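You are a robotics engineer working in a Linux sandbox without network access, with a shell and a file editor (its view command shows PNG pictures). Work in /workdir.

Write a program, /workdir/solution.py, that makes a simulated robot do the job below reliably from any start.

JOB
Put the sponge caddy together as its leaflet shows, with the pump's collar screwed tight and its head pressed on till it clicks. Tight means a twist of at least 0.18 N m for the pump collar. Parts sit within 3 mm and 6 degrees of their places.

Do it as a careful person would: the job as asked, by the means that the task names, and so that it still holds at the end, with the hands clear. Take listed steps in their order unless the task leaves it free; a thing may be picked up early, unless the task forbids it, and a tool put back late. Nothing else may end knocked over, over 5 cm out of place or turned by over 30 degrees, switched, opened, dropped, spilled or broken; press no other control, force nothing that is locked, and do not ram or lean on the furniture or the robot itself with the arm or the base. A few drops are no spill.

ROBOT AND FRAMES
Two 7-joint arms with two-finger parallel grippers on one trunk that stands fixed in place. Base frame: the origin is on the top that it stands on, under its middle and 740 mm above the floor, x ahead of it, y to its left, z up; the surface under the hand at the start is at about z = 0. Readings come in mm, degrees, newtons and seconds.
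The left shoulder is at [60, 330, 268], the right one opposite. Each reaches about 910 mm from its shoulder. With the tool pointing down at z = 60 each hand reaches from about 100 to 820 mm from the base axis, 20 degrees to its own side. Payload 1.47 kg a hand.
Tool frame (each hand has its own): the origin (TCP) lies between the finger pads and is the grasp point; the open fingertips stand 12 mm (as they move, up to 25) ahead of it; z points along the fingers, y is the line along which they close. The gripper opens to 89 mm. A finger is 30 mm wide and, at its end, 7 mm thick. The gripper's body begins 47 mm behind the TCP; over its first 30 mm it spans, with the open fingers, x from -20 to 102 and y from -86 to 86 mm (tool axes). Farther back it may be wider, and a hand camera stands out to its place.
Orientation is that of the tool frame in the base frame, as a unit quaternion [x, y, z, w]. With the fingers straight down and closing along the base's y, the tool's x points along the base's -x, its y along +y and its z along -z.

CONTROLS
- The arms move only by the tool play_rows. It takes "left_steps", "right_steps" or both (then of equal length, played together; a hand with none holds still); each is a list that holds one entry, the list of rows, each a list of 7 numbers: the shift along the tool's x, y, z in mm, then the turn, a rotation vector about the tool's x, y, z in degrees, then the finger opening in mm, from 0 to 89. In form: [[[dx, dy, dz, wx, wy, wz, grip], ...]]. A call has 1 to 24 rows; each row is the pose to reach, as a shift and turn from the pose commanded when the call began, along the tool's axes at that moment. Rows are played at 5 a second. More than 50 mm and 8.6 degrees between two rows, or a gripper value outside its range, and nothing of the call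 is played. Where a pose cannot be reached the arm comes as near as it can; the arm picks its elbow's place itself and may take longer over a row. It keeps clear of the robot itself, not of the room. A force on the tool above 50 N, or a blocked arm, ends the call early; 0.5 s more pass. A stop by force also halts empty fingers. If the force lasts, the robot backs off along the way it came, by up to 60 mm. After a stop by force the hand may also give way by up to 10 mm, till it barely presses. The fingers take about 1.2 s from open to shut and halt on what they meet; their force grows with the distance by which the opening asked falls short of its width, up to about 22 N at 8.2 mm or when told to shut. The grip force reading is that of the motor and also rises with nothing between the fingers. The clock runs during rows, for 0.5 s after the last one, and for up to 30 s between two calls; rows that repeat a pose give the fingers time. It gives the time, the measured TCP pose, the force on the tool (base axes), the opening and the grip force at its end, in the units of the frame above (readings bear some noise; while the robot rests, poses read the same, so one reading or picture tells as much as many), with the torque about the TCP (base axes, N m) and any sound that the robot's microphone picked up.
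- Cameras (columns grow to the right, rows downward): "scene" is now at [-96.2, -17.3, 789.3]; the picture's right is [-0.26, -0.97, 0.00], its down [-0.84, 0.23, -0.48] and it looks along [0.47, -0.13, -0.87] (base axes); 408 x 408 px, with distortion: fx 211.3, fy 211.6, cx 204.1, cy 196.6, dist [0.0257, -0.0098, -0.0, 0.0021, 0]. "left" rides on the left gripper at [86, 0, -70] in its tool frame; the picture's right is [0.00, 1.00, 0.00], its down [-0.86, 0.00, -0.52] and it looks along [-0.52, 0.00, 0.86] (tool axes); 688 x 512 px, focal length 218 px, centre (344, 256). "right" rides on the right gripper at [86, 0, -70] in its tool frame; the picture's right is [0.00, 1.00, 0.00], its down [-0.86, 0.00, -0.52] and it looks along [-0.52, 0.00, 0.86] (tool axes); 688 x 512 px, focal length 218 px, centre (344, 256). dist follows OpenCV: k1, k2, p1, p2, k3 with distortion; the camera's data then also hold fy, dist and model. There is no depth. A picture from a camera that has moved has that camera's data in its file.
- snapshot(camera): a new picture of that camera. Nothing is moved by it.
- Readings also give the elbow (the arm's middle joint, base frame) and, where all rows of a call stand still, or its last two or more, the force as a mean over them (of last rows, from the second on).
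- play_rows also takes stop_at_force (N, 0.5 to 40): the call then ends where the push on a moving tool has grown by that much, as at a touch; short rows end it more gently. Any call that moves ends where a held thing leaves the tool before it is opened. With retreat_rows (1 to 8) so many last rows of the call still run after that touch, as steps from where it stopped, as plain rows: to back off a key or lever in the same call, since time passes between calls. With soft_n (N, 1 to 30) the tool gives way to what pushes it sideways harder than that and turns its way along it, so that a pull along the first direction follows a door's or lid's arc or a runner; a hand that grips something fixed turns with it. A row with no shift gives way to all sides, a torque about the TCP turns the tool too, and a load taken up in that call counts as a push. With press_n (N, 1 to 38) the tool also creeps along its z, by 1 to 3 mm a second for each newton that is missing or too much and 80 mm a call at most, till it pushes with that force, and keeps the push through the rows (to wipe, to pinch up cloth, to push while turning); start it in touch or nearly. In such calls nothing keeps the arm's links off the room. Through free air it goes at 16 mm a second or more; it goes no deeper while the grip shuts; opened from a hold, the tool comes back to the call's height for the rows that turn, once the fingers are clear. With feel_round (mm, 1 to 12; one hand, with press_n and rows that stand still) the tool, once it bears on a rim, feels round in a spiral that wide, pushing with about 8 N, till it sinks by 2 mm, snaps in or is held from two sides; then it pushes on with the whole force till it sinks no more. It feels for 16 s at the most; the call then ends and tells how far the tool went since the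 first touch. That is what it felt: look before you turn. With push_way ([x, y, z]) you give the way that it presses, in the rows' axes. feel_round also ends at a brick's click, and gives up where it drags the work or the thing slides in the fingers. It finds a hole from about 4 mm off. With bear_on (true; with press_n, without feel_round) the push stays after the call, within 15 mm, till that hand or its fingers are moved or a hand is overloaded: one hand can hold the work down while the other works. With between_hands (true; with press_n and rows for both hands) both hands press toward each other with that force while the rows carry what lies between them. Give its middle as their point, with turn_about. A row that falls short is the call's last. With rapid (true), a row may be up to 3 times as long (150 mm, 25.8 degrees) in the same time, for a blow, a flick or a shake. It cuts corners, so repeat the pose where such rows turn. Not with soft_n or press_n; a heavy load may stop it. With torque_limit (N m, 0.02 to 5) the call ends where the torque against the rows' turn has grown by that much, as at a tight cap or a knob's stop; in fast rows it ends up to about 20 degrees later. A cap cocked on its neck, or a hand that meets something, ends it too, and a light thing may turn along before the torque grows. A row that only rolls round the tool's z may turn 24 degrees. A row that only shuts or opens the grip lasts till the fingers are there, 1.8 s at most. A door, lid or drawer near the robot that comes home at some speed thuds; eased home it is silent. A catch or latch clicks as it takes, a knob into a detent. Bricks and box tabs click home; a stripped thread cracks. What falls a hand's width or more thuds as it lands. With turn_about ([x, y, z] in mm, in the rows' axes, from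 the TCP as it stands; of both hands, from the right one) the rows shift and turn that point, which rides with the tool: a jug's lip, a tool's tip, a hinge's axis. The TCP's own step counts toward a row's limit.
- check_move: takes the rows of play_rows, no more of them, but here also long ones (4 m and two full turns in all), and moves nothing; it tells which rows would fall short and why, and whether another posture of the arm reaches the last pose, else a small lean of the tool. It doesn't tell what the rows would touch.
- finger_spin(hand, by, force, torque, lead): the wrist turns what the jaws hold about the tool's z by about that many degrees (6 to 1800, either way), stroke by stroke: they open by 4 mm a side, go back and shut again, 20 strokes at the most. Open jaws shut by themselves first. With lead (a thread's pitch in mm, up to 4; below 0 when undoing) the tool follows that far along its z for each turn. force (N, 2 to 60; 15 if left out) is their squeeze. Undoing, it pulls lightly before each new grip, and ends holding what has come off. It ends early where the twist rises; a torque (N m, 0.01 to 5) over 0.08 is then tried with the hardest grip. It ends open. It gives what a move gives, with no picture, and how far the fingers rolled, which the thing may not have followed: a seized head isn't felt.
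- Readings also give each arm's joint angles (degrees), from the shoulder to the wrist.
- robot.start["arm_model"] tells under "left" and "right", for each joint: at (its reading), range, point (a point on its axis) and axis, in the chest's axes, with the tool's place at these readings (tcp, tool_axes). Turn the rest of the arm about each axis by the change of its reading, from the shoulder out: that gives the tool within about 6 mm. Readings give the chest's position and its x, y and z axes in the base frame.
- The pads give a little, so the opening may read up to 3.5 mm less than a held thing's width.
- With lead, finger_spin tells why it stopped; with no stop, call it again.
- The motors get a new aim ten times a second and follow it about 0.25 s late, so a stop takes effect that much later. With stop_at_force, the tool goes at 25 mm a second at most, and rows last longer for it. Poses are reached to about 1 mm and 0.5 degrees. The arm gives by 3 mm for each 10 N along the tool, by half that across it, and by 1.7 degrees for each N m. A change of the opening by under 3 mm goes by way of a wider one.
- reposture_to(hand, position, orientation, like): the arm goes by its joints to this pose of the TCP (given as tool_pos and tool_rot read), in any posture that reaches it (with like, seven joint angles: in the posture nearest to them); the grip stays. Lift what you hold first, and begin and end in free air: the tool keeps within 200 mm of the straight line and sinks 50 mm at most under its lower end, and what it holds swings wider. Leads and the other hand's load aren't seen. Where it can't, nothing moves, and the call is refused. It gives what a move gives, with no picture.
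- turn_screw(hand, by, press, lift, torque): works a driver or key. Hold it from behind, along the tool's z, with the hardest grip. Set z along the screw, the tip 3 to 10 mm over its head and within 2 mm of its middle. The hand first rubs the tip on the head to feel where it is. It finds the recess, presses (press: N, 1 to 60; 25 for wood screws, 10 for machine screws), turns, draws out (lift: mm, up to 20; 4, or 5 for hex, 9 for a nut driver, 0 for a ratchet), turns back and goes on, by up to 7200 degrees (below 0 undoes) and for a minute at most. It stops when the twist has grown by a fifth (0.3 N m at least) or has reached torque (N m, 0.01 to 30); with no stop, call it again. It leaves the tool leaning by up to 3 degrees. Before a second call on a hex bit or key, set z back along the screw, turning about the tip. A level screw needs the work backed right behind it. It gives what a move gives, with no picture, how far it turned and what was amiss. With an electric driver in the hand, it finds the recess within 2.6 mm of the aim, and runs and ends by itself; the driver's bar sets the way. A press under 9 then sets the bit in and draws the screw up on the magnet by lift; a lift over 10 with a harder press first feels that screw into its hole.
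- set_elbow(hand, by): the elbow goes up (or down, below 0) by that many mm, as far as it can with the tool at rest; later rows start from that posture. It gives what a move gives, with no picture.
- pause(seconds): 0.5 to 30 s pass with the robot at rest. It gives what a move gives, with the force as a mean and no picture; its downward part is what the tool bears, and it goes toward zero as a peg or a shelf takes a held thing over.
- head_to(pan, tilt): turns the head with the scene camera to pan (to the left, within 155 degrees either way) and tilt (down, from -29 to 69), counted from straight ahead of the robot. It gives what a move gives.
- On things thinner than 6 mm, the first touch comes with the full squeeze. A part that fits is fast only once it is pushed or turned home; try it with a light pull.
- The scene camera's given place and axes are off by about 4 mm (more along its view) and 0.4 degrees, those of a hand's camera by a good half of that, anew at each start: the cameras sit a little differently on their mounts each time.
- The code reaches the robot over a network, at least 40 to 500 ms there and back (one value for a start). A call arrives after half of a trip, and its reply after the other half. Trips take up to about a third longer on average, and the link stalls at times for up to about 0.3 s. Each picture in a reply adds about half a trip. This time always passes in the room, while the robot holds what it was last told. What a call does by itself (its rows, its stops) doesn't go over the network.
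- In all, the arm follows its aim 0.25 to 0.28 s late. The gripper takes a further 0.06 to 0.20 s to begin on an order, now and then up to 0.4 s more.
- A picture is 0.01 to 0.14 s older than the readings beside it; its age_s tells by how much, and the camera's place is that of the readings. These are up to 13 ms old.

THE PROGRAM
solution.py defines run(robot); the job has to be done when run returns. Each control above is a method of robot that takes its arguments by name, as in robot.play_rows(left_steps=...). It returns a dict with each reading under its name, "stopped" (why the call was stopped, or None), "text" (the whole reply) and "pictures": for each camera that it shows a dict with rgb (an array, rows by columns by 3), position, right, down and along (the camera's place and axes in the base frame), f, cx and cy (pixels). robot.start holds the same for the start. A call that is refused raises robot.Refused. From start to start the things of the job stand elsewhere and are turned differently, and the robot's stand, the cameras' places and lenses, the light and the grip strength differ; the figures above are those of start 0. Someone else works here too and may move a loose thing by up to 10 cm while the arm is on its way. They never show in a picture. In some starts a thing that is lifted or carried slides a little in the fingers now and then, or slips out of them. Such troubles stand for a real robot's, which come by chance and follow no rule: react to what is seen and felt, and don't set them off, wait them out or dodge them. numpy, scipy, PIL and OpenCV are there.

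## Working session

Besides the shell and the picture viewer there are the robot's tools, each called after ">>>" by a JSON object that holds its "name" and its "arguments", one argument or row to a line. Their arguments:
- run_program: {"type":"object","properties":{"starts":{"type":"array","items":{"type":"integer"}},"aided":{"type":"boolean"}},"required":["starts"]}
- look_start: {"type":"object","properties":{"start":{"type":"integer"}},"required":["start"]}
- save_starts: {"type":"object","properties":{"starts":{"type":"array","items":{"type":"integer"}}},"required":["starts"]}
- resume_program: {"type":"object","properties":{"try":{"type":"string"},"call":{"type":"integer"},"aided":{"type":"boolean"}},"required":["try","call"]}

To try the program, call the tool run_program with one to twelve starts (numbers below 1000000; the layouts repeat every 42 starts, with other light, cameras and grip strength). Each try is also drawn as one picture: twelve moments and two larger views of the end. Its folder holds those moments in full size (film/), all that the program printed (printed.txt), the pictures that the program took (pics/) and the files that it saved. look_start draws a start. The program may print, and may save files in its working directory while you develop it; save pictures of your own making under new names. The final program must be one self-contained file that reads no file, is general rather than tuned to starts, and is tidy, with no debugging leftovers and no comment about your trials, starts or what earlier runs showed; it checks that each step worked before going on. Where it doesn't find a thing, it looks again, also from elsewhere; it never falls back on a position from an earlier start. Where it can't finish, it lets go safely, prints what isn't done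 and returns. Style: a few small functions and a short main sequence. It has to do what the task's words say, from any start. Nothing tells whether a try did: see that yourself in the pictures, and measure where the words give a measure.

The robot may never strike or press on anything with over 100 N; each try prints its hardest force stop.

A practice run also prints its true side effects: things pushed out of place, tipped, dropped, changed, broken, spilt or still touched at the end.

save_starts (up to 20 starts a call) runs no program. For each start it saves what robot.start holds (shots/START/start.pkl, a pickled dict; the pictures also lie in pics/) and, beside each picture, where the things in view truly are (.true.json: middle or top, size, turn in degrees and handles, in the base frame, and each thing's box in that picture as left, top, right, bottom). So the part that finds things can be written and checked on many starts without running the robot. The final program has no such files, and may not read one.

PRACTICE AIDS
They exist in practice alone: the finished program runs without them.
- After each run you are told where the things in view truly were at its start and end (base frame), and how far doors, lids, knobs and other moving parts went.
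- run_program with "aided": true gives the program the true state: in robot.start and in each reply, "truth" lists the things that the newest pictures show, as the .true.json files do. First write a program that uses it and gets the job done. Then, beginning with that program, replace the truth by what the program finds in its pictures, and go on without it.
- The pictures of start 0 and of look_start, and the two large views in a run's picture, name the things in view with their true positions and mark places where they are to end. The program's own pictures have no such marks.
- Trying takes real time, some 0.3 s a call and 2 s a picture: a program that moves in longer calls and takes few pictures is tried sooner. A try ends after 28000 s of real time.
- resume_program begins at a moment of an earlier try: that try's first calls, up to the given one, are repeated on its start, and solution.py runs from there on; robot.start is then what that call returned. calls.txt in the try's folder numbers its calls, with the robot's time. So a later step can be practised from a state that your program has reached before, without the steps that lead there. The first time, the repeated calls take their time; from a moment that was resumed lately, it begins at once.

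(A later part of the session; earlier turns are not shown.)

```bash
cd /workdir; cat dev/s4_scene.py dev/s5_plan.py dev/s6_cell.py
```

```text
# ---------------------------------------------------------------- what is where

SEEN = 0.38  # the rating from which a thing counts as seen
CELL, CORNER, CELLS = 2.0, np.array([-450.0, -1000.0]), (700, 900)
FLOOR = lattice(*[low + CELL * (np.arange(count) + 0.5) for low, count in zip(CORNER, CELLS)], [0])
ROOM, COLUMNS = 1, {"left": 2, "right": 4}  # the marks of what is not a thing
# What to keep out of, measured from the work mat's middle: two walls and the neighbour's place.
KEEP_OUT = [Box((402, 9e3), (-9e3, 9e3), (-1, 2000)), Box((-9e3, 9e3), (-9e3, -350), (-1, 2000)),
            Box((-220, 9e3), (500, 9e3), (-1, 200)), Box((170, 9e3), (360, 9e3), (-1, 275))]
WORK_AREA = Box((-400, 330), (-340, 480), (-1, 300))


@dataclass(eq=False)
class Thing:
    name: str
    shape: Shape
    pinches: list = ()
    pose: np.ndarray = None
    fitted: bool = False
    lost: bool = False  # its pose is then where it was last
    number: int = 0
    contents: tuple = ()

    @property
    def bit(self):
        return 1 << self.number

    @property
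    def middle(self):
        return apply(self.pose, self.shape.middle)[0]

    @property
    def upright(self):
        return self.pose[2, 2] > 0.99

    @cached_property
    def grips(self):
        return sorted((grip for pinch in self.pinches for grip in pinch.grips(self.shape)), key=lambda grip: grip.cost)

    def family(self):
        """The thing and all that stands in it."""
        return [self] + [member for thing in self.contents for member in thing.family()]

    def carry(self, move):
        for member in self.family():
            member.pose = move @ member.pose

    def place(self, frame):
        if self.pose is None:
            self.pose = frame
        self.carry(self.shape.twin(frame, self.pose) @ inv(self.pose))


def bits(things):
    return sum({thing.bit for thing in things})


def cells_of(points):
    index = ((points[..., :2] - CORNER) / CELL).astype(np.int32)
    return index[..., 0].clip(0, CELLS[0] - 1) * CELLS[1] + index[..., 1].clip(0, CELLS[1] - 1)


def widened(image, reach):
    """Each cell takes the highest value within about reach mm."""
    steps = round(reach / CELL)
    square = cv2.dilate(image, np.ones((3, 3)), iterations=(steps + 1) // 2)
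    return cv2.dilate(square, cv2.getStructuringElement(cv2.MORPH_CROSS, (3, 3)), iterations=steps // 2)


def coded(heights, number):
    """Heights with the number of what they belong to in their last five bits."""
    return (32 * np.ceil(np.maximum(heights, 0) * 2) + number).astype(np.float32)


class Scene:
    """The places of the things and the errors of the cameras, with one joint measure of doubt."""

    def __init__(self, arms, things, mat):
        self.arms, self.things, self.mat = arms, things, mat
        for number, thing in enumerate(things, 3):
            thing.number = number
        self.members = [arm.camera for arm in arms] + things
        self.forget()
        self.on_mat = apply(inv(mat), FLOOR)
        self.room = coded(np.max([box.z[1] * box.holds(self.on_mat) for box in KEEP_OUT], 0), 0)
        self.room[norm(FLOOR) < 48] = coded(2000, 0)  # the head's mast
        for number, arm in enumerate(arms, 1):
            self.room[norm((FLOOR - arm.chain.shoulder)[:, :2]) < 62] = coded(320, number)

    def forget(self):
        """Doubts the cameras and the places as much as at first."""
        self.doubt = np.diag(np.square([2.5, 2.5, 2.5, 0.3, 0.3, 0.3] * len(self.arms) + [*4 * FLAT] * len(self.things)))

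    def known(self, but=()):
        return [thing for thing in self.things if thing.pose is not None and thing not in but]

    def heights(self, things):
        """The coded heights of the room with these things in it."""
        tops = self.room.copy()
        for thing in things:
            points = apply(thing.pose, thing.shape.skin)
            np.maximum.at(tops, cells_of(points), coded(points[:, 2] + 0.5, thing.number))
        return tops.reshape(CELLS)

    def slots(self, member):
        return 6 * self.members.index(member) + np.arange(6)

    def loosen(self, thing, spread, axes=np.eye(3)):
        """Takes the thing's place as uncertain by spread, along and about the axes."""
        slots, turn = self.slots(thing), np.kron(np.eye(2), axes)
        self.doubt[slots], self.doubt[:, slots] = 0, 0
        self.doubt[np.ix_(slots, slots)] = turn @ np.diag(np.square(spread)) @ turn.T

    def looks(self, thing, views):
        return [(view, view.cover(self.known([thing]))) for view in views]

    def search(self, thing, views, rests, least=SEEN):
        """Looks all over the table for the thing, lying in one of these ways; tells whether it was found."""
        others, points = self.known(thing.family()), FLOOR[WORK_AREA.holds(self.on_mat)]
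        looks = [(view, view.cover(others)) for view in views]
        area = [np.arange(low, high, 5) for low, high in zip(points.min(0)[:2], points.max(0)[:2])]
        taken = cv2.erode(widened(self.heights(others), 10), np.ones((7, 7))).ravel() > 0
        free = ~taken & WORK_AREA.holds(self.on_mat)
        starts = [guesses(thing.shape, rest, looks, area, lambda spots: free[cells_of(spots)]) for rest in rests]
        found = [polish(thing.shape, improve(thing.shape, frames, looks, 3 * FLAT)[0], looks)
                 for frames in starts if len(frames)]
        frame, score = max(found, key=lambda entry: entry[1], default=(None, 0))
        print("search", thing.name, round(score, 2), frame is None or frame[:3, 2:].T.round(1).tolist())  # dbg
        if score < least:
            return False
        thing.place(max(frame, frame @ pose(yaw=180), key=lambda option: support(thing.shape, option, looks)))
        self.loosen(thing, 4 * FLAT)
        return True

    def track(self, thing, views, spread, axes=np.eye(3)):
        """Measures the thing where it is, give or take spread; tells whether it was seen there."""
        looks = self.looks(thing, views)
        frame, score = improve(thing.shape, thing.pose[None], looks, spread, axes)
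        unmoved = rate(thing.shape, thing.pose[None], looks)[0][0]
        print("  track", thing.name, round(unmoved, 2), round(score, 2), end=" ")  # dbg
        if score < SEEN:
            print()  # dbg
            return False
        before = thing.pose  # dbg
        if score > unmoved + 0.05:
            thing.place(frame)
        self.loosen(thing, spread / 2, axes)
        self.measure(views, [thing])
        print(((thing.middle - apply(before, thing.shape.middle)[0]) @ axes).round(1), (rotvec(thing.pose[:3, :3] @ before[:3, :3].T) @ axes).round(1))  # dbg
        return True

    def measure(self, views, things):
        """Fits the things' edges to the views, and the cameras' errors with them."""
        edges = [(thing, view, *visible_edges(thing.shape, thing.pose, view, cover))
                 for thing in things for view, cover in self.looks(thing, views)]
        before, moved = inv(self.doubt), np.zeros(len(self.doubt))
        for reach in (3, 2.5, 2, 1.5, 1.5):
            certainty, pull = before.copy(), -before @ moved
            for thing, view, points, ways in (entry for entry in edges if len(entry[2]) > 10):
                slopes, offsets, weights = edge_misfit(thing, view, points, ways, reach)
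                slots = np.append(self.slots(thing), self.slots(view.camera))
                certainty[np.ix_(slots, slots)] += slopes.T @ (slopes * weights[:, None])
                pull[slots] += slopes.T @ (weights * offsets)
            steps = np.linalg.solve(certainty, pull)
            moved += steps
            for arm in self.arms:
                arm.camera.error += steps[self.slots(arm.camera)]
            for thing, frame in [(thing, nudged(thing.pose, steps[self.slots(thing)], pose(thing.middle)))
                                 for thing in self.known() if thing in things or not thing.fitted]:
                thing.place(frame)
        self.doubt = inv(certainty)


def edge_misfit(thing, view, points, ways, reach):
    """How the edge points move with the thing and with the camera, how far off they are, and their weights."""
    points, ahead = apply(thing.pose, points), apply(thing.pose, points + ways)
    normals = unit((view.project(ahead) - view.project(points))[:, ::-1] * (1, -1))
    offsets, clearness = edge_offsets(view, points, normals, reach)
    weights = np.square(clearness / (1 + np.square(offsets / (0.3 * reach))))
    slopes = np.hstack([pixel_slopes(view, points, normals, pose(thing.middle)),
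                        -pixel_slopes(view, points, normals, view.frame)])
    return slopes, offsets, 8 * weights / np.sqrt(1 + weights.sum() / 10)


# ---------------------------------------------------------------- planning

BACK_OFF = 70  # how far the open hand stands back from a grip to look at it
PLAY = 12  # how much wider than a thing the fingers open


@dataclass
class Grip:
    tool: np.ndarray  # in the thing's frame
    width: float
    cost: float
    firm: bool  # whether the thing can be fitted with it, or only set down

    @property
    def opening(self):
        return min(self.width + PLAY, 89)


@dataclass
class Pinch:
    """A place where a shape can be gripped, with the fingertips going past its centre by one of the bites."""
    centre: tuple
    closing: tuple
    width: float
    bites: tuple
    cost: float = 0
    firm: bool = True
    about: tuple = None  # the axis to tilt the hand about, if not the closing line
    lean: float = 0  # the best tilt

    def grips(self, shape):
        for tilt, rank, sense in lattice(span(165, 15), range(len(self.bites)), (1,) if shape.period < 360 else (1, -1)):
            turn = spin(self.about or self.closing, tilt)
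            across, ahead = sense * turn @ self.closing, turn @ -UP
            place = self.centre - ahead * (fingertip(self.width) - self.bites[int(rank)])
            tool = pose(place, rot=np.column_stack([np.cross(across, ahead), across, ahead]))
            points = apply(inv(tool @ pose([(0, 0, -back) for back in (0, 20, 40)])), shape.hull)
            if not any(box.holds(points).any() for box in sum(hand_boxes(self.width + 1.5), [CAMERA_BOX])):
                yield Grip(tool, self.width, self.cost + abs(abs(tilt) - self.lean) / 30 + 0.6 * rank, self.firm)


@cache
def hand_points(opening):
    """Points on the fingers and points on the rest of the hand."""
    fingers, rest = hand_boxes(opening)
    return np.vstack([box.skin(5) for box in fingers]), np.vstack([box.skin(18) for box in rest + [CAMERA_BOX]])


def merged(marks):
    return np.bitwise_or.reduce(marks, -1)


class Terrain:
    """A height map of all that a move can meet. Its checks give the marks of what is in the way, as bits."""

    def __init__(self, scene, without=()):
        held = [member for arm in scene.arms if arm.load for member in arm.load.family()]
        tops = scene.heights(scene.known(held + list(without)))
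        self.axes = scene.mat[:3, :3]
        self.maps = {margin: widened(tops, margin).astype(np.int32) for margin in (2, 10, 56)}

    def meets(self, points, margin, below):
        tops = self.maps[margin].take(cells_of(points))
        return merged((points[..., 2] - below < tops // 32 / 2) << tops % 32)

    def meets_hand(self, tools, opening, near=True):
        fingers, rest = hand_points(round(opening))
        close = self.meets(apply(tools, fingers), *((2, 0.4) if near else (10, 8)))
        return close | self.meets(apply(tools, rest), 10, 3 if near else 5)

    def meets_arm(self, arm, postures, others):
        """What the links meet; the other arm, as the balls others, counts as part of the room."""
        balls = arm.chain.balls(postures)[0]
        gaps = norm(balls[..., None, :] - others).min((-1, -2))
        return (self.meets(balls[..., :UPPER_ARM, :], 56, 52) & ~COLUMNS[arm.name]
                | self.meets(balls[..., UPPER_ARM:, :], 56, 52) | ROOM * (gaps < 110))


@dataclass
class Way:
    """How one arm gets along a line of tool poses, the first of which is where it does its work."""
    arm: Arm
    tools: np.ndarray
    postures: np.ndarray
    cost: float
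    blockers: int
    choice: int


class Planner:
    """Finds postures and routes for the table as it is now; idle tells each arm where the other one will be.

    Things with the marks movable may be in the way, at a cost. The more restless, the more it leaves to chance."""

    def __init__(self, terrain, idle, movable=0, restless=0.0):
        self.terrain, self.idle, self.movable, self.restless = terrain, idle, movable, restless

    def ways(self, arm, lines, blockers):
        """The ways along those lines of tool poses that have one, best first."""
        wrists = norm(lines[:, 0, :3, 3] - 250 * lines[:, 0, :3, 2] - arm.chain.shoulder)
        choices = np.flatnonzero((blockers & ~self.movable == 0) & (wrists < 730))
        found = []
        for stances in (STANCES[:1], STANCES[1:]):
            if len(choices) and min([way.cost for way in found], default=9) > 1:
                found += self.solved(arm, lines, np.repeat(choices, len(stances)), np.tile(stances, (len(choices), 1)),
                                     blockers)
        return sorted(found, key=lambda way: way.cost)

    def solved(self, arm, lines, choices, stances, blockers):
        first, there = arm.chain.solve(lines[choices, 0], stances)
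        sound = there & np.isfinite(arm.chain.strain(first))
        choices = choices[sound]
        if not sound.any():
            return []
        postures, costs = [first[sound]], CHANCE.exponential(self.restless, len(choices))
        for goals in np.swapaxes(lines[choices, 1:], 0, 1):
            moved, there = arm.chain.approach(postures[-1], goals, 5)
            postures.append(moved)
            costs[~there] = np.inf
        postures = np.stack(postures, 1)
        costs += arm.chain.strain(postures).max(1)
        met = merged(self.terrain.meets_arm(arm, postures, self.idle[arm])) | blockers[choices]
        return [Way(arm, lines[choice], row, cost + 3 * int(marks).bit_count(), int(marks), choice)
                for choice, row, cost, marks in zip(choices, postures, costs, met)
                if cost < np.inf and not marks & ~self.movable]

    def free_ways(self, arm, lines, opening):
        """Ways for an empty hand that keeps well clear of everything."""
        return self.ways(arm, lines, merged(self.terrain.meets_hand(lines, opening, near=False)))

    def grip_ways(self, arm, grip, frames, shifts, blockers=0):
        """Ways to hold a thing at one of the frames: the grip, two poses behind it, and the grip shifted."""
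        tools = frames @ grip.tool
        upper = (tools[:, 2, 2] < 0.1) & (tools[:, 2, 3] > 12 + 50 * np.abs(tools[:, 2, 1]))
        tools, blockers = tools[upper, None], np.broadcast_to(blockers, len(frames))[upper]
        if not upper.any():
            return []
        backs = tools @ pose([(0, 0, -BACK_OFF / 2), (0, 0, -BACK_OFF)])
        lines = np.concatenate([tools, backs, shifted(tools, shifts)], 1)
        return self.ways(arm, lines, merged(self.terrain.meets_hand(lines, grip.opening)) | blockers)

    def clear(self, arm, start, end, cargo, grace=0):
        """Whether the arm can swing between two postures, with the points cargo riding on the tool.

        An arm that starts closer to the room than it should has grace steps to get away from it."""
        postures = np.linspace(start, end, int(np.abs(end - start).max() / 1.2) + 2)
        tools = arm.chain.forward(postures)[2]
        met = self.terrain.meets_arm(arm, postures, self.idle[arm]) | self.terrain.meets_hand(tools, arm.width, near=False)
        if len(cargo):
            met |= self.terrain.meets(apply(tools, cargo), 10, 10)
        met[:grace] &= ~(met[0] & ROOM)
        return not met.any()

    def raised(self, arm, posture):
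        """The posture, then those that it becomes as the tool rises, with the tool's height in each."""
        found, tool = [], arm.chain.forward(posture)[2]
        for rise in np.arange(0, max(460 - tool[2, 3], 1), 15):
            (posture,), (there,) = arm.chain.approach(posture[None], shifted(tool, rise * UP)[None], 3)
            if rise and (not there or np.isinf(arm.chain.strain(posture))
                         or self.terrain.meets_arm(arm, posture, self.idle[arm]) & ROOM):
                break
            found.append((tool[2, 3] + rise, posture))
        return found

    def detours(self, arm, posture):
        """Postures near this one that the arm can swing to, with the tool farther from the side wall."""
        tool = arm.chain.forward(posture)[2]
        goals = shifted(tool, lattice((-50, 0, 50), (60, 120), (0, -60)) @ self.terrain.axes.T)
        postures, there = arm.chain.approach(np.tile(posture, (len(goals), 1)), goals)
        return postures[there & np.isfinite(arm.chain.strain(postures))]

    def route(self, arm, goal, cargo):
        """The postures to swing through, from straight above the arm to straight above the goal, kept low."""
        ups, downs = self.raised(arm, arm.posture), self.raised(arm, goal)
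        pairs = [[next((posture for z, posture in side if z >= height - 7), side[-1][1]) for side in (ups, downs)]
                 for height in np.arange(min(ups[0][0], downs[0][0]), 480, 15)]
        for ends in pairs:
            if self.clear(arm, *ends, cargo):
                return ends
        for first, last in pairs[len(pairs) // 2::3] + pairs[-1:]:
            vias = [first, *self.detours(arm, first), *self.detours(arm, last), *self.upright(first, last)]
            outs = [via for via in vias if self.clear(arm, first, via, cargo, 10)]
            ins = [via for via in vias if self.clear(arm, last, via, cargo, 10)]
            for out, into in sorted(product(outs, ins), key=lambda ends: norm(ends[0] - ends[1]))[:40]:
                if out is into or self.clear(arm, out, into, cargo):
                    return [first, out, into, last]
        raise Failed(f"there is no free route for the {arm.name} arm")

    @staticmethod
    def upright(first, last):
        """Postures about halfway between two, with the arm drawn in and the tool pointing down."""
        turn, roll = (first[0] + first[2] + last[0] + last[2]) / 2, (first[6] + last[6]) / 2
        return [np.array([turn - swing, lean, swing, bend, 0, 180 - bend - lean, roll])
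                for swing, lean, bend in lattice((0, -40, 40), (0, -25), (60, 100))]


# ---------------------------------------------------------------- moving and looking

STATIONS = [(-20, 250, 90), (-20, 130, -90), (-20, -60, 90), (-20, -170, -90)]  # x, y and yaw over the mat
X, Y = (1, 0, 0), (0, 1, 0)


def make_things():
    """All things on the table, those that are easiest to tell first."""
    return {thing.name: thing for thing in [
        Thing("flask", FLASK, [Pinch((0, 0, 72), Y, 52, (12,))]),
        Thing("pot", POT, [Pinch((0, 0, 38), Y, 52, (9, 4)), Pinch((0, 0, 24), Y, 52, (12, 4), 1, False)]),
        Thing("rail block", RAIL_BLOCK),
        Thing("rail", RAIL, [Pinch((0, 0, 135), Y, 14, (12, 6), about=X, lean=30)]),
        Thing("pump stand", PUMP_STAND),
        Thing("pump", PUMP, [Pinch((0, 0, 104), Y, 16, (9, 5, 1))]),
        Thing("base", BASE),
        Thing("divider", DIVIDER, [Pinch((0, 0, 40), X, 4, (12, 5)), Pinch((0, 0, 43), Y, 80, (-4, -6), 2)]),
        Thing("divider block", DIVIDER_BLOCK),
        Thing("tray", TRAY),
        Thing("leaflet", LEAFLET),
        Thing("brush", BRUSH, [Pinch((0, 0, 67), Y, 31, (18, 12, 4))]),
        Thing("pan", PAN, [Pinch((0, -49.5, 10), X, 14, (8, 3, -2)),
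                           *[Pinch((x, y, 8), X, 3, (3,), 2, False) for x in (-37, 37) for y in (-10, 30)],
                           Pinch((0, 55, 8), Y, 3, (3,), 2, False)]),
        Thing("grid", GRID, [Pinch((0, 0, 22), X, 10, (15, 7)), Pinch((0, 0, 22), Y, 22, (15, 7), 0.5),
                             Pinch((0, 0, 1.5), Y, 70, (10, 0), 2, False)]),
        Thing("collar", COLLAR, [Pinch((0, 0, 10), Y, 34, (8, 2, -4))]),
        Thing("head", HEAD, [Pinch((0, 0, 17), Y, 26.4, (15, 8, 2)), Pinch((13.6, 0, 17), X, 53.7, (8, 2), 2, False)])]}


HOLDERS = {"rail": ("rail block", 4), "pump": ("pump stand", 10), "divider": ("divider block", 5)}  # and how high


def whole_arm(arm, posture):
    """Balls that cover the arm and its hand."""
    balls, tool = arm.chain.balls(posture)
    return np.vstack([balls, apply(tool, [(0, 45, -70), (0, -45, -70), (70, 0, -75), (0, 0, -10)])])


class Cell:
    """The robot at its table."""

    def __init__(self, robot):
        self.arms = self.left, self.right = [Arm(robot, name) for name in ("left", "right")]
        self.things, self.setbacks = make_things(), 0
        views = [View(robot.start["pictures"][arm.name], arm.camera, arm.width) for arm in self.arms]
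        self.scene = Scene(self.arms, list(self.things.values()), find_mat(views))
        self.parking = {arm: self.parking_posture(arm) for arm in self.arms}

    def other(self, arm):
        return self.right if arm is self.left else self.left

    def parking_posture(self, arm):
        """A posture high up and as far to the arm's own side as the walls allow."""
        yaws = -arm.chain.sense * np.arange(50, -31, -10)
        tools = pose(arm.chain.shoulder + spin(UP, yaws) @ (290, 0, 270), rot=downward(yaws))
        ways = Planner(Terrain(self.scene), {arm: np.full((1, 3), 9e3)}).free_ways(arm, tools[:, None], 89)
        if not ways:
            raise Failed(f"there is no room to park the {arm.name} arm")
        return min(ways, key=lambda way: way.choice + 5 * way.cost).postures[0]

    def planner(self, without=(), movable=()):
        idle = {self.other(arm): whole_arm(arm, self.parking[arm]) for arm in self.arms}
        return Planner(Terrain(self.scene, without), idle, bits(movable), 0.7 * self.setbacks)

    def park(self, arm):
        if not arm.parked:
            self.travel(arm, self.parking[arm], alone=False)
            arm.parked = True

    def travel(self, arm, goal, alone=True):
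        """Takes the arm up, across and down to a posture, after parking the other one."""
        other = self.other(arm)
        if alone:
            self.park(other)
        cargo = apply(inv(arm.tool) @ arm.load.pose, arm.load.shape.hull) if arm.load else ()
        route = Planner(Terrain(self.scene), {arm: whole_arm(other, other.posture)}).route(arm, goal, cargo)
        rise = (arm.chain.forward(route[0])[2] - arm.chain.forward(arm.posture)[2])[2, 3]
        if rise > 1:
            arm.move(shifted(arm.tool, rise * UP), step=15 if arm.load else 30, hold=0)
        for posture in route[1:]:
            arm.swing(posture)
        arm.move(arm.chain.forward(goal)[2])

    def views_from(self, place, yaws):
        """Two pictures side by side, with the hand above a place and its camera toward one of the yaws."""
        shifts = np.array(sorted(lattice(span(90, 30), span(90, 30), [0, 60]), key=norm))[:, None]
        lines = pose(place + shifts, rot=downward(yaws)).reshape(-1, 1, 4, 4) @ pose([(0, -40, 0), (0, 40, 0)])
        planner = self.planner()
        ways = [way for arm in self.arms if not arm.load for way in planner.free_ways(arm, lines, 89)]
        for way in sorted(ways, key=lambda way: way.cost + norm(shifts[way.choice // len(yaws), 0]) / 60
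                          + 0.7 * way.arm.parked)[:20:4]:
            try:
                self.travel(way.arm, way.postures[0])
                if way.arm.opening < 89:
                    way.arm.grip(89)
                first = way.arm.picture()
                way.arm.move(way.tools[1])
                return [first, way.arm.picture()]
            except Failed as trouble:
                print(trouble)
        return []

    def survey(self, turn=0):
        """Pictures of the whole work area."""
        mat = self.scene.mat
        return [view for x, y, yaw in STATIONS
                for view in self.views_from(apply(mat, (x, y, 305))[0], np.array([yaw_of(mat) + yaw + turn]))]

    def take_stock(self):
        """Finds every thing, and measures the cameras' errors on the way."""
        views = []
        for turn in (0, 180, 90):
            views += self.survey(turn)
            for thing in self.things.values():
                if thing.pose is None and self.discover(thing, views) and thing.pinches:
                    self.scene.measure(views, [thing])
            if all(thing.pose is not None for thing in self.things.values() if thing.pinches):
                break
        self.scene.forget()
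        self.scene.measure(views, [thing for thing in self.scene.known() if thing.shape not in (LEAFLET, TRAY)])

    def discover(self, thing, views):
        """Looks for a thing in its holder or standing on the table; tells whether it was found."""
        for part, (holder, height) in HOLDERS.items():
            part, holder = self.things[part], self.things[holder]
            if thing is part and holder.pose is not None:
                part.pose = shifted(holder.pose, height * UP)
            elif thing is holder and part.pose is not None:
                holder.pose = shifted(part.pose, -height * UP)
            elif thing is part:
                return self.scene.search(part, views, [pose(height * UP)])
        if thing.shape is LEAFLET:
            return self.scene.search(thing, views, LEAFLET.rests[1:], 0)
        return thing.pose is not None or self.scene.search(thing, views, thing.shape.rests[:1])

    def find(self, thing):
        """Looks for a thing that is not where it was, however it lies: round about there, then everywhere."""
        place, views = np.append(thing.middle[:2], 240), []
        for looking in ([lambda: self.views_from(place, np.arange(0, 360, 30))] * 1 + [self.survey]):
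            views += looking()
            if self.scene.search(thing, views, thing.shape.rests) and self.scene.track(thing, views, 3 * FLAT):
                thing.lost = False
                return
        raise Failed(f"the {thing.name} was not found")
```

```bash
cd /workdir; cat dev/s7_job.py dev/s8_main.py; echo ------; cat dev/dv.py dev/fake.py dev/off.py dev/offall.sh dev/mk.sh dev/p3.py dev/tr.py
```

```text
# ---------------------------------------------------------------- handling the parts

IN_HAND = np.array([3, 0.5, 3, 0.6, 4, 0.8])  # how a thing can shift in the fingers, along and about the tool's axes
FREE = np.full(6, 2.0)
ABOVE = 20 * UP  # from where the hand first looks at a seat's entry
SPARE_AREA = Box((-300, 175), (-320, 335), (-1, 1))  # on the mat: where parts may be set aside


@dataclass
class Seat:
    """Where a thing goes: poses in the frame of its parent, or of the table, and the shifts from which it enters."""
    parent: Thing
    places: np.ndarray
    entries: list
    push: float = 4

    @property
    def origin(self):
        return self.parent.pose if self.parent else np.eye(4)

    def frames(self, shape):
        return np.vstack([shape.twins(self.origin @ place) for place in self.places])

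    def nearest(self, thing):
        frames = [thing.shape.twin(self.origin @ place, thing.pose) for place in self.places]
        return min(frames, key=lambda frame: sum(apart(frame, thing.pose)))

    def shifts(self):
        return np.array(self.entries) @ self.origin[:3, :3].T


@dataclass
class Transfer:
    grip: Grip
    take: Way
    leave: Way

    @property
    def cost(self):
        return self.grip.cost + self.take.cost + self.leave.cost + 0.3 * self.take.arm.parked


class Fitter(Cell):
    """Picks parts up and puts them in their seats."""

    def loose(self, but=None):
        """The parts that may be set aside."""
        return [thing for thing in self.scene.known([but])
                if thing.pinches and not thing.fitted and thing.name not in HOLDERS]

    def leave_ways(self, planner, arm, grip, thing, seat):
        frames, entry = seat.frames(thing.shape), seat.shifts()[0]
        cargo = apply(shifted(frames[:, None], [entry * share for share in (0, 0.5, 1)]), thing.shape.hull)
        own = bits(self.things["base"].family() + [seat.parent]) if seat.parent else 0
        blockers = merged(planner.terrain.meets(cargo, 2, -1)) & ~own
        return planner.grip_ways(arm, grip, frames, [entry, entry + ABOVE], blockers)

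    def transfer(self, thing, seat):
        """The best way to take the thing to the seat in one grip, if there is any."""
        planner, best = self.planner(thing.family(), self.loose(thing)), None
        for grip in thing.grips:
            if best and best.cost < grip.cost + 1.2:
                break
            for arm in self.arms if grip.firm or not seat.parent else ():
                takes = planner.grip_ways(arm, grip, thing.shape.twins(thing.pose), [40 * UP])
                leaves = takes and self.leave_ways(planner, arm, grip, thing, seat)
                if leaves and not (best and best.cost < Transfer(grip, takes[0], leaves[0]).cost):
                    best = Transfer(grip, takes[0], leaves[0])
        return best

    def free_seats(self, thing, avoid):
        """Roomy places on the table, away from the points to avoid, for each way in which the thing can stay there."""
        taken = (self.scene.heights(self.scene.known([thing])).ravel() > 0) | ~SPARE_AREA.holds(self.scene.on_mat)
        taken[cells_of(avoid)] = True
        room = CELL * cv2.distanceTransform(np.uint8(~taken).reshape(CELLS), cv2.DIST_L2, 5).ravel()
        room -= norm(thing.shape.size[:2] if thing.shape.period else thing.shape.size[:1]) / 2
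        reaches = np.array([norm((FLOOR - arm.chain.shoulder)[:, :2]) for arm in self.arms])
        merit = np.minimum(room, 50) - 0.2 * np.sum(np.abs(reaches - reaches.clip(280, 600)), 0)
        merit -= 0.02 * norm(FLOOR - thing.middle) + 9e3 * (room < 8)
        spots = []
        for _ in range(4):
            spots.append(FLOOR[merit.argmax()])
            merit[norm(FLOOR - spots[-1]) < 60] -= 100
        if thing.name in HOLDERS:
            holder, height = self.things[HOLDERS[thing.name][0]], HOLDERS[thing.name][1]
            yield Seat(holder, [pose(height * UP)], [(holder.shape.high[2] - height + 4) * UP])
        for rest in thing.shape.rests[thing.name in HOLDERS:]:
            yaws = np.arange(0, thing.shape.period or 1 if rest[2, 2] > 0.99 else 360, 30)
            centred = shifted(rest, -apply(rest, thing.shape.middle)[0] * (1, 1, 0))
            yield Seat(None, (pose(np.array(spots)[:, None], yaws) @ centred).reshape(-1, 4, 4), [8 * UP], 3)

    def advance(self, thing, seat):
        """Takes the thing to its seat, or does one thing that has to come first; tells whether it is fitted."""
        holder = next((arm for arm in self.arms if arm.load), None)
        if holder and holder.load is thing and self.setbacks % 3 != 2:
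            self.put(holder, seat)
        elif holder:
            self.set_down(holder)
        elif plan := self.transfer(thing, seat):
            self.carry_out(thing, seat, plan)
        else:
            self.set_aside(thing, np.zeros((0, 3)))
        return thing.fitted

    def set_aside(self, thing, avoid, depth=0):
        print("set aside", thing.name)  # dbg
        for seat in self.free_seats(thing, avoid):
            plan = self.transfer(thing, seat)
            if plan:
                return self.carry_out(thing, seat, plan, depth)
        raise Failed(f"no hand can get hold of the {thing.name}")

    def carry_out(self, thing, seat, plan, depth=0):
        print("plan", thing.name, plan.take.arm.name, f"grip {plan.grip.cost:.1f} cost {plan.cost:.1f}", *[(round(np.degrees(np.arccos(-w.tools[0][2, 2].clip(-1, 1)))), w.postures[0].round().astype(int).tolist(), w.blockers) for w in (plan.take, plan.leave)])  # dbg
        cargo = apply(plan.leave.tools[[0, -2]] @ inv(plan.grip.tool), thing.shape.hull).reshape(-1, 3)
        if self.make_room([plan.take, plan.leave], cargo, depth) and self.take(thing, plan):
            self.put(plan.take.arm, seat)

    def make_room(self, ways, cargo=np.zeros((0, 3)), depth=0):
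        """Tells whether the ways are free; if not, sets one thing aside that is in them."""
        blockers = [thing for thing in self.loose() if any(way.blockers & thing.bit for way in ways)]
        if blockers and depth > 2:
            raise Failed(f"the {blockers[0].name} is in the way")
        if blockers:
            points = np.vstack([cargo, *[apply(way.tools, np.vstack(hand_points(70))).reshape(-1, 3) for way in ways]])
            self.set_aside(blockers[0], points[points[:, 2] < 130], depth + 1)
        return not blockers

    def reach_for(self, thing, way, opening, alone=True):
        """Looks at the thing from just behind the grip and brings the fingers round it; false if it has moved."""
        arm, expected = way.arm, thing.pose
        self.travel(arm, way.postures[2], alone)
        arm.grip(opening)
        if not self.scene.track(thing, [arm.picture()], 3 * FLAT):
            raise Missing(thing, "is no longer where it was")
        distance, angle = apart(expected, thing.pose)
        if distance > 4 or angle > 5:
            return False
        goal, behind = thing.pose @ inv(expected) @ way.tools[[0, 2]]
        arm.move(behind, goal @ pose((0, 0, -0.5 * BACK_OFF)), hold=0)
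        if not arm.glide(goal, step=5, stop_at_force=5) or apart(arm.tool, goal)[0] > 3:
            arm.move(behind)
            raise Failed(f"the fingers met something at the {thing.name}")
        arm.settle(goal)
        return True

    def take(self, thing, plan):
        arm = plan.take.arm
        if not self.reach_for(thing, plan.take, plan.grip.opening):
            return False
        arm.grip(0)
        print("gripped", thing.name, arm.width, arm.force)  # dbg
        if not max(plan.grip.width - 4, 1) < arm.width < plan.grip.width + 3:
            self.withdraw(arm, plan.grip.opening)
            raise Failed(f"the fingers did not get hold of the {thing.name}")
        arm.load = thing
        return True

    @staticmethod
    def withdraw(arm, opening):
        arm.load = None
        arm.grip(opening)
        arm.move(arm.tool @ pose((0, 0, -BACK_OFF)), step=15)

    def look_at_caddy(self, views, part):
        """Measures the base, and the part if it is one that stands in it."""
        base = self.things["base"]
        if not any(self.scene.track(base, views, spread * FLAT) for spread in (2, 8)):
            raise Missing(base, "is no longer where it was")
        if part is not base:
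            self.scene.track(part, views, FLAT)

    def line_up(self, arm, seat):
        """Looks at the held thing and its seat; gives the pose of the tool that has the thing in the seat."""
        thing, views = arm.load, [arm.picture()]
        if seat.parent in self.things["base"].family():
            self.look_at_caddy(views, seat.parent)
        elif seat.parent:
            self.scene.track(seat.parent, views, 2 * FLAT)
        if not any(self.scene.track(thing, views, scale * IN_HAND, arm.tool[:3, :3]) for scale in (1, 3)):
            print(f"the {thing.name} is hard to see in the fingers")
        return seat.nearest(thing) @ inv(thing.pose) @ arm.tool

    def insert(self, arm, seat, miss):
        """Brings the held thing from above its entry home, aiming off by miss; tells whether it got there."""
        shifts, home = seat.shifts(), self.line_up(arm, seat)
        for last, shift in zip([shifts[0] + ABOVE, *shifts], shifts):
            if not arm.glide(shifted(home, last), shifted(home, shift), step=5, stop_at_force=5):
                return False
            home = shifted(self.line_up(arm, seat), miss)
            arm.settle(shifted(home, shift))
        outward = unit(shifts[-1])
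        arm.glide(shifted(home, -outward * (0.5 + 0.5 * seat.push)), step=4, stop_at_force=seat.push)
        print("insert", arm.load.name, (arm.tool - home)[:3, 3].round(1), arm.force, arm.stopped, arm.heard)  # dbg
        return (arm.tool - home)[:3, 3] @ outward < 1.8

    def put(self, arm, seat):
        """Sets the held thing in the seat, lets go and looks at it."""
        thing = arm.load
        grip = Grip(inv(thing.pose) @ arm.tool, arm.width, 0, True)
        ways = self.leave_ways(self.planner(), arm, grip, thing, seat)
        if not ways:
            raise Failed(f"the {thing.name} cannot be set there with this grip")
        self.travel(arm, ways[0].postures[-1])
        for doubt in (0, 0, 0.6, 0.8):
            if self.insert(arm, seat, doubt * CHANCE.normal(size=3) * (1, 1, 0)):
                break
            above = shifted(seat.nearest(thing) @ inv(thing.pose) @ arm.tool, seat.shifts()[0])
            arm.move(above, shifted(above, ABOVE), step=10)
        else:
            raise Failed(f"the {thing.name} does not go in")
        arm.ease()
        self.withdraw(arm, grip.opening)
        thing.place(seat.nearest(thing))
        views = [arm.picture()]
        if seat.parent in self.things["base"].family():
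            self.inspect(thing, seat, views)

    def inspect(self, thing, seat, views):
        """Counts the thing as fitted if the views show it in its seat."""
        self.look_at_caddy(views, seat.parent)
        thing.place(seat.nearest(thing))
        seated = thing.pose
        if not any(self.scene.track(thing, views, scale * FREE) for scale in (1, 3)):
            raise Missing(thing, "is not seen in its seat")
        if norm(thing.middle - apply(seated, thing.shape.middle))[0] > 2.5 or apart(seated, thing.pose)[1] > 4.5:
            raise Failed(f"the {thing.name} does not sit right")
        thing.pose, thing.fitted = seated, True
        seat.parent.contents += (thing,)

    def set_down(self, arm):
        """Gets rid of what the hand holds, on the first free seat that it reaches."""
        grip = Grip(inv(arm.load.pose) @ arm.tool, arm.width, 0, True)
        for seat in self.free_seats(arm.load, np.zeros((0, 3))):
            if self.leave_ways(self.planner(), arm, grip, arm.load, seat):
                return self.put(arm, seat)
        raise Failed(f"there is no place to set the {arm.load.name} down")

    def persist(self, action):
        """Repeats an action until it tells that it is done, looking for what has gone missing in between."""
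        self.setbacks = 0
        for _ in range(30):
            try:
                for thing in self.things.values():
                    if thing.lost:
                        self.find(thing)
                if action():
                    return
            except Failed as trouble:
                self.setbacks += 1
                if self.setbacks > 7:
                    raise
                print(f"{trouble}; trying again")
        raise Failed("the work does not get on")


# ---------------------------------------------------------------- the job

LEAFLET_STEPS = {  # for each part: what it goes into, its place there, the shifts to line it up at, and the push (N)
    "pan": ("base", (0, -22, 5.8), [(0, -89, 0.8)], 4),
    "grid": ("base", (0, 0, 21.5), [36 * UP], 4),
    "divider": ("base", (22, 0, 25), [32 * UP], 4),
    "flask": ("base", (-81.5, 0, 8), [30 * UP], 4),
    "pump": ("flask", (0, 0, 22), [95 * UP, 36 * UP], 4),
    "collar": ("pump", (0, 0, 83), [54 * UP, 30 * UP], 4),
    "head": ("pump", (0, 0, 119.7), [16 * UP], 22),
    "pot": ("base", (81.5, 0, 8), [30 * UP], 4),
    "brush": ("pot", (0, 0, 3), [49 * UP], 4),
    "rail": ("base", (0, 40.6, 5), [34 * UP], 4)}
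STEADYING = [Grip(pose((0, 0, 68), rot=downward(0, -tilt)) @ pose((0, 0, -8)), 56, abs(tilt - 55) / 10, True)
             for tilt in (55, 65, 48)]  # on the flask, from its side, with the camera under the hand
SCREWING = Grip(pose((0, 0, 27), rot=downward(0)), 34, 0, True)  # on the collar


class Assembler(Fitter):
    """Follows the leaflet."""

    def seat(self, name):
        parent, place, entries, push = LEAFLET_STEPS[name]
        return Seat(self.things[parent], [pose(place)], entries, push)

    def screwing_ways(self, flask, collar, movable):
        """The best pair of ways: one hand to steady the flask at its pose, the other to turn the collar at its pose."""
        planner, pairs = self.planner([self.things[name] for name in ("flask", "pump", "collar")], movable), []
        holds = [(way.cost + grip.cost, way) for grip in STEADYING for arm in self.arms
                 for way in planner.grip_ways(arm, grip, FLASK.twins(flask), [0 * UP])]
        for cost, hold in sorted(holds, key=lambda entry: entry[0]):
            if pairs and cost > min(pairs, key=lambda entry: entry[0])[0] - 0.5:
                break
            arm = self.other(hold.arm)
            facing = np.degrees(np.arctan2(*hold.tools[0, 1::-1, 2]))
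            tools = pose(collar[:3, 3], facing + np.array([0, -15, 15])) @ SCREWING.tool
            lines = tools[:, None] @ pose([(0, 0, -back) for back in (0, 35, BACK_OFF, 0, 0)], np.array([0, 0, 0, 35, -35]))
            planner.idle[arm] = whole_arm(hold.arm, hold.postures[0])
            turns = planner.ways(arm, lines, merged(planner.terrain.meets_hand(lines, SCREWING.opening)))
            pairs += [(cost + turn.cost + 0.3 * turn.choice, hold, turn) for turn in turns]
        return min(pairs, key=lambda entry: entry[0], default=(np.inf, None, None))

    def tighten(self):
        """Screws the collar down while the other hand keeps the flask from turning; tells whether it is tight."""
        flask, collar = self.things["flask"], self.things["collar"]
        cost, hold, turn = self.screwing_ways(flask.pose, collar.pose, self.loose())
        if not hold:
            raise Failed("the two hands do not both get to the flask")
        print("screw", round(cost, 1), hold.arm.name, hold.postures[0].round(), turn.postures[0].round(), hold.blockers)  # dbg
        if not self.make_room([hold, turn]) or not self.reach_for(flask, hold, STEADYING[0].opening):
            return False
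        hold.arm.grip(0)
        self.reach_for(collar, turn, SCREWING.opening, alone=False)
        reply = turn.arm.robot.finger_spin(hand=turn.arm.name, by=900, force=30, torque=0.3, lead=3)
        print(reply["text"][:1500], list(reply))
        turn.arm.note(reply)
        self.withdraw(turn.arm, SCREWING.opening)
        self.travel(turn.arm, self.parking[turn.arm], alone=False)
        self.withdraw(hold.arm, STEADYING[0].opening)
        collar.pose = shifted(collar.pose, -6 * UP)
        return True


def run(robot):
    cell = Assembler(robot)
    cell.take_stock()
    for name in LEAFLET_STEPS:
        print("=====", name)  # dbg
        cell.persist(lambda: cell.advance(cell.things[name], cell.seat(name)))
        if name == "collar":
            cell.persist(cell.tighten)
    for arm in cell.arms:
        cell.park(arm)
------
"""dev: load modules into one namespace + helpers"""
import json,glob,pickle,sys,time,os
for f in sorted(glob.glob('/workdir/dev/s[0-9]_*.py')): exec(compile(open(f).read(),f,'exec'))
np.set_printoptions(precision=2,suppress=True,linewidth=170)
from cam import load,save,grid as mosaic
import tr
_c={}
def cams(s):
    st=tr.start(s)
    return {h:Camera(st['pictures'][h],pose(st[h+'_tool_pos'],rot=Rotation.from_quat(st[h+'_tool_rot']).as_matrix())) for h in('left','right')}
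def getview(run,name,cm,opening=89):
    v=View(load(glob.glob(f'/workdir/runs/{run:03d}_*')[0]+'/pics/'+name),cm[name.split('_')[1]],opening);v.name=name;return v
NAMES={'base':'caddy base','pan':'drip pan','grid':'drain grid','divider':'sponge divider','flask':'soap flask','pump':'pump unit','collar':'pump collar','head':'pump head','pot':'brush pot','brush':'knob brush','rail':'rail bow','rail block':'long drilled block','divider block':'slotted block','pump stand':'turned pump stand'}
def shape_of(n): return globals()[n.upper().replace(' ','_')]
def true_poses(s):
    t=tr.truth(s%42);out={}
    for n,m in NAMES.items():
        if m in t:
            x=t[m];f=pose(x['centre'],x['yaw'])@pose(-shape_of(n).middle);f[2,3]=x['foot_top_z'][0];out[n]=f
    return out
class T_:
    def __init__(s,shape,pose): s.shape,s.pose=shape,pose
def edges_of(sh,f,v,others=()):
    P,W=sh.edges(apply(inv(f),v.eye)[0]);P,W=apply(f,P),W@f[:3,:3].T;ok=v.shows(P,v.cover([T_(*o) for o in others]));return P[ok],W[ok]
def overlay(v,items,centre,half,n=480,others=(),gain=1.2):
    c=v.project(np.array(centre,float))[0];r=half*v.focal/((np.array(centre)-v.eye)@v.frame[:3,2]);k=n/(2*r)
    M=np.array([[k,0,n/2-k*c[0]],[0,k,n/2-k*c[1]]])
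    im=cv2.warpAffine(v.rgb,M,(n,n),flags=cv2.INTER_CUBIC);im=(255*np.clip(im/255*gain,0,1)**0.7).astype(np.uint8)
    for sh,f in items:
        P,N=edges_of(sh,f,v,others)
        for p in (v.project(P)-c)*k+n/2: cv2.circle(im,(int(p[0]*8),int(p[1]*8)),8,(255,0,255),-1,cv2.LINE_AA,3)
    return im[::-1,::-1].copy()
def room(s):
    t=tr.truth(s%42);s%=42
    if s==37: return pose((262,-5,0),45)
    tray={0:(205,250),3:(205,250),5:(205,100),27:(305,250),35:(255,250)}.get(s) or t['scrap tray']['centre'][:2]
    return pose((tray[0]+85,tray[1]-395,0))
def run_dir(run,s): return glob.glob(f'/workdir/runs/{run:03d}_start{s}')[0]
def run_start(run,s):
    d=run_dir(run,s);st=tr.start(s if os.path.exists(f'/workdir/shots/{s}') else s%42)
    return st
def survey_views(run,s,count=8):
    d=run_dir(run,s);cm=cams(s)
    fs=[f[:-4] for f in sorted(glob.glob(d+'/pics/*.png')) if '000_' not in f and 'scene' not in f][:count]
    return cm,[View(load(f),cm[f.split('_')[-1]],89) for f in fs]
class A_:
    def __init__(s,st,name,cam): s.name,s.camera,s.chain,s.load=name,cam,Chain(st,name),None
def offline_scene(run,s):
    cm,views=survey_views(run,s);st=tr.start(s)
    things=make_things();sc=Scene([A_(st,h,cm[h]) for h in cm],list(things.values()),room(s))
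    return sc,things,views
def err(th,T):
    f=th.shape.twin(th.pose,T);return np.append((f-T)[:3,3],yaw_of(inv(T)@f)).round(1)
"""kinematic stand-in for the robot, for planner tests"""
from dv import *
class Fake:
    class Refused(Exception): pass
    def __init__(s,n,verbose=False):
        s.start=tr.start(n);s.ch={h:Chain(s.start,h) for h in('left','right')};s.q={h:np.array(s.start[h+'_joint angles']) for h in s.ch};s.w={h:89. for h in s.ch};s.n=0;s.v=verbose
    def reply(s):
        r={'stopped':None};s.n+=1
        for h in s.ch:
            T=s.ch[h].forward(s.q[h])[2]
            r.update({h+'_tool_pos':T[:3,3],h+'_tool_rot':Rotation.from_matrix(T[:3,:3]).as_quat(),h+'_joint angles':s.q[h],h+'_gripper_width':s.w[h],h+'_contact_force':np.zeros(3),h+'_wrist_torque':np.zeros(3)})
        return r
    def reposture_to(s,hand,position,orientation,like):
        if s.v: print('  swing',hand,np.round(position),np.round(like))
        s.q[hand]=np.array(like);return s.reply()
    def play_rows(s,**kw):
        h='left' if 'left_steps' in kw else 'right';c=s.ch[h];T=c.forward(s.q[h])[2]
        for r in kw[h+'_steps'][0]:
            s.q[h]=c.approach(s.q[h][None],(T@pose(r[:3],rot=rotation(r[3:6])))[None],4)[0][0];s.w[h]=r[6]
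            if (s.q[h]<c.limits[0]).any() or (s.q[h]>c.limits[1]).any(): print('  !!LIMIT',h,s.q[h].round())
        return s.reply()
    def snapshot(s,camera): 
        p=dict(s.start['pictures'][camera]);F=s.ch[camera].forward(s.q[camera])[2]@cams(0)[camera].mount
        p.update(position=F[:3,3],right=F[:3,0],down=F[:3,1],along=F[:3,2]);return {'pictures':{camera:p}}
"""whole job on the kinematic stand-in with perfect sight"""
import os
os.environ['OMP_NUM_THREADS']=os.environ['OPENBLAS_NUM_THREADS']='1'
import dv
from fake import *
import io,contextlib,traceback
class F2(Fake):
    want=30
    def play_rows(s,**kw):
        r=super().play_rows(**kw)
        for h in s.w:
            if s.w[h]==0: s.w[h]=s.held.setdefault(h,s.want)
            elif h+'_steps' in kw: s.held.pop(h,None)
        r=s.reply()
        if 'torque_limit' in kw: 
            for h in s.w: r[h+'_wrist_torque']=np.array([0,0,0.4])
        return r
    def finger_spin(s,**k): return dict(s.reply(),text='')
    def pause(s,**k): return s.reply()
Scene.track=lambda *a,**k: True
Arm.picture=lambda s: None
_take=Fitter.take
def take(self,thing,plan): self.left.robot.want=plan.grip.width;return _take(self,thing,plan)
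Fitter.take=take
def layout(s):
    TP=true_poses(s);M=room(s)
    for p,(h,z) in HOLDERS.items(): TP.setdefault(h,shifted(TP[p],-z*UP))
    c=[(t['centre'],t['yaw']) for cam in('scene','left','right') for t in json.load(open(f'/workdir/shots/{s}/pics/000_{cam}.true.json'))['things'] if t['name']=='leaflet' and apply(inv(M),t['centre'])[0,1]<300]
    c=pose((*c[0][0][:2],0),c[0][1]) if c else M@pose((292,0,0),-90)
    TP['leaflet']=c@pose((0,-92,0))@LEAFLET.rests[1];TP['tray']=M@pose((-85,395,0))
    return TP
def stock(self):
    for n,f in layout(self.left.robot.s).items(): self.things[n].pose=f
Cell.take_stock=stock
def one(s,verbose=False):
    f=F2(s);f.s=s;f.held={};buf=io.StringIO();t=time.time();res='ok'
    try:
        with contextlib.redirect_stdout(buf): run(f)
    except Failed as e: res='FAILED '+str(e)
    except Exception: res=traceback.format_exc()
    L=buf.getvalue().split('\n');open(f'/tmp/off_{s}.txt','w').write(buf.getvalue())
    if verbose: print('\n'.join(l for l in L if l.strip() and not l.startswith(('    settle','gripped','insert'))))
    step='';ev=[]
    for l in L:
        if l.startswith('====='): step=l[6:]
        elif l.startswith('set aside'): ev.append(f'{step}>{l[10:]}')
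        elif 'LIMIT' in l: ev.append(step+':LIMIT')
        elif 'trying again' in l: ev.append(step+':'+l[:-14][-28:])
        elif 'not done' in l.lower(): res=l
    costs=[float(l.split('cost ')[1].split()[0]) for l in L if l.startswith('plan')]
    print(s,res,step if res!='ok' else '',f'{time.time()-t:.0f}s',f.n,'maxcost',max(costs,default=0),list(dict.fromkeys(ev))[:8],flush=True)
if __name__=='__main__':
    v='-v' in sys.argv
    for s in [int(a) for a in sys.argv[1:] if a!='-v']: one(s,v)
cd /workdir/dev; L=${@:-$(seq 0 41)}; echo $L | xargs -n 3 -P 2 python3 off.py | sort -n | cut -c1-230
cd /workdir/dev; cat s[0-9]_*.py $@ > ../solution.py


def run(robot):
    cell = Cell(robot);a=cell.right
    cell.park(cell.left)
    T=pose((380,-250,300),rot=downward(10))
    q=a.chain.solve(T[None],STANCES[:1])[0][0];a.swing(q)
    rng=np.random.default_rng(1)
    C=[a.tool.copy()]
    def rows(R,**k):
        R=np.array(R,float);R=np.c_[R,np.zeros((len(R),6-R.shape[1]))]
        a.call('play_rows',right_steps=[np.c_[R,np.full(len(R),89)].tolist()],**k)
        C[0]=C[0]@pose(R[-1,:3],rot=rotation(R[-1,3:]))
        e=inv(C[0])@a.tool
        return np.r_[e[:3,3],rotvec(e[:3,:3])]
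    def stats(n,E): E=np.array(E);print(n,'mean',E.mean(0).round(2),'sd',E.std(0).round(2))
    np.set_printoptions(suppress=True)
    E=[rows([[0,0,0]]*3) for _ in range(5)];stats('still',E)
    E=[rows([[0.25,0,0]]*3) for _ in range(8)];print(np.array(E)[:,:3].round(2).T)
    E=[rows([[-0.25,0,0]]*3) for _ in range(8)];print(np.array(E)[:,:3].round(2).T)
    def d(): return rng.normal(size=3)*(0.7,0.7,0.2)
    E=[rows([d()]*4) for _ in range(10)];stats('direct',E)
    for h in (4,10):
        E=[]
        for _ in range(10):
            x=d();E.append(rows([x+(0,0,-h)]*2+[x+(0,0,-h*k) for k in (0.5,0.2,0,0,0)]))
        stats(f'from above {h}',E)
    E=[]
    for _ in range(10):
        x=d();E.append(rows([x+r*np.array([np.cos(t),np.sin(t),0]) for r,t in zip(np.linspace(2.5,0,16),np.arange(16)*np.pi/2.5)]+[x]*2))
    stats('spiral',E)
    E=[]
    for _ in range(8):
        x=d();rows([x+(0,0,-10)]*2);E.append(rows([(0,0,5),(0,0,10),(0,0,10),(0,0,10)],stop_at_force=4))
    stats('guarded',E)
    rows([(0,0,-20)]*3);E=[rows([(0,0,4)]*3) for _ in range(8)];print(np.array(E)[:,:3].round(2).T)
    print([rows([[0,0,0]]*1)[:3].round(2).tolist() for _ in range(3)])
import json,glob,pickle
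def truth(s):
    d={}
    for c in ['scene','left','right']:
        for t in json.load(open(f'/workdir/shots/{s}/pics/000_{c}.true.json'))['things']:
            d[t['name']]=t
    return d
def start(s): return pickle.load(open(f'/workdir/shots/{s}/start.pkl','rb'))
```

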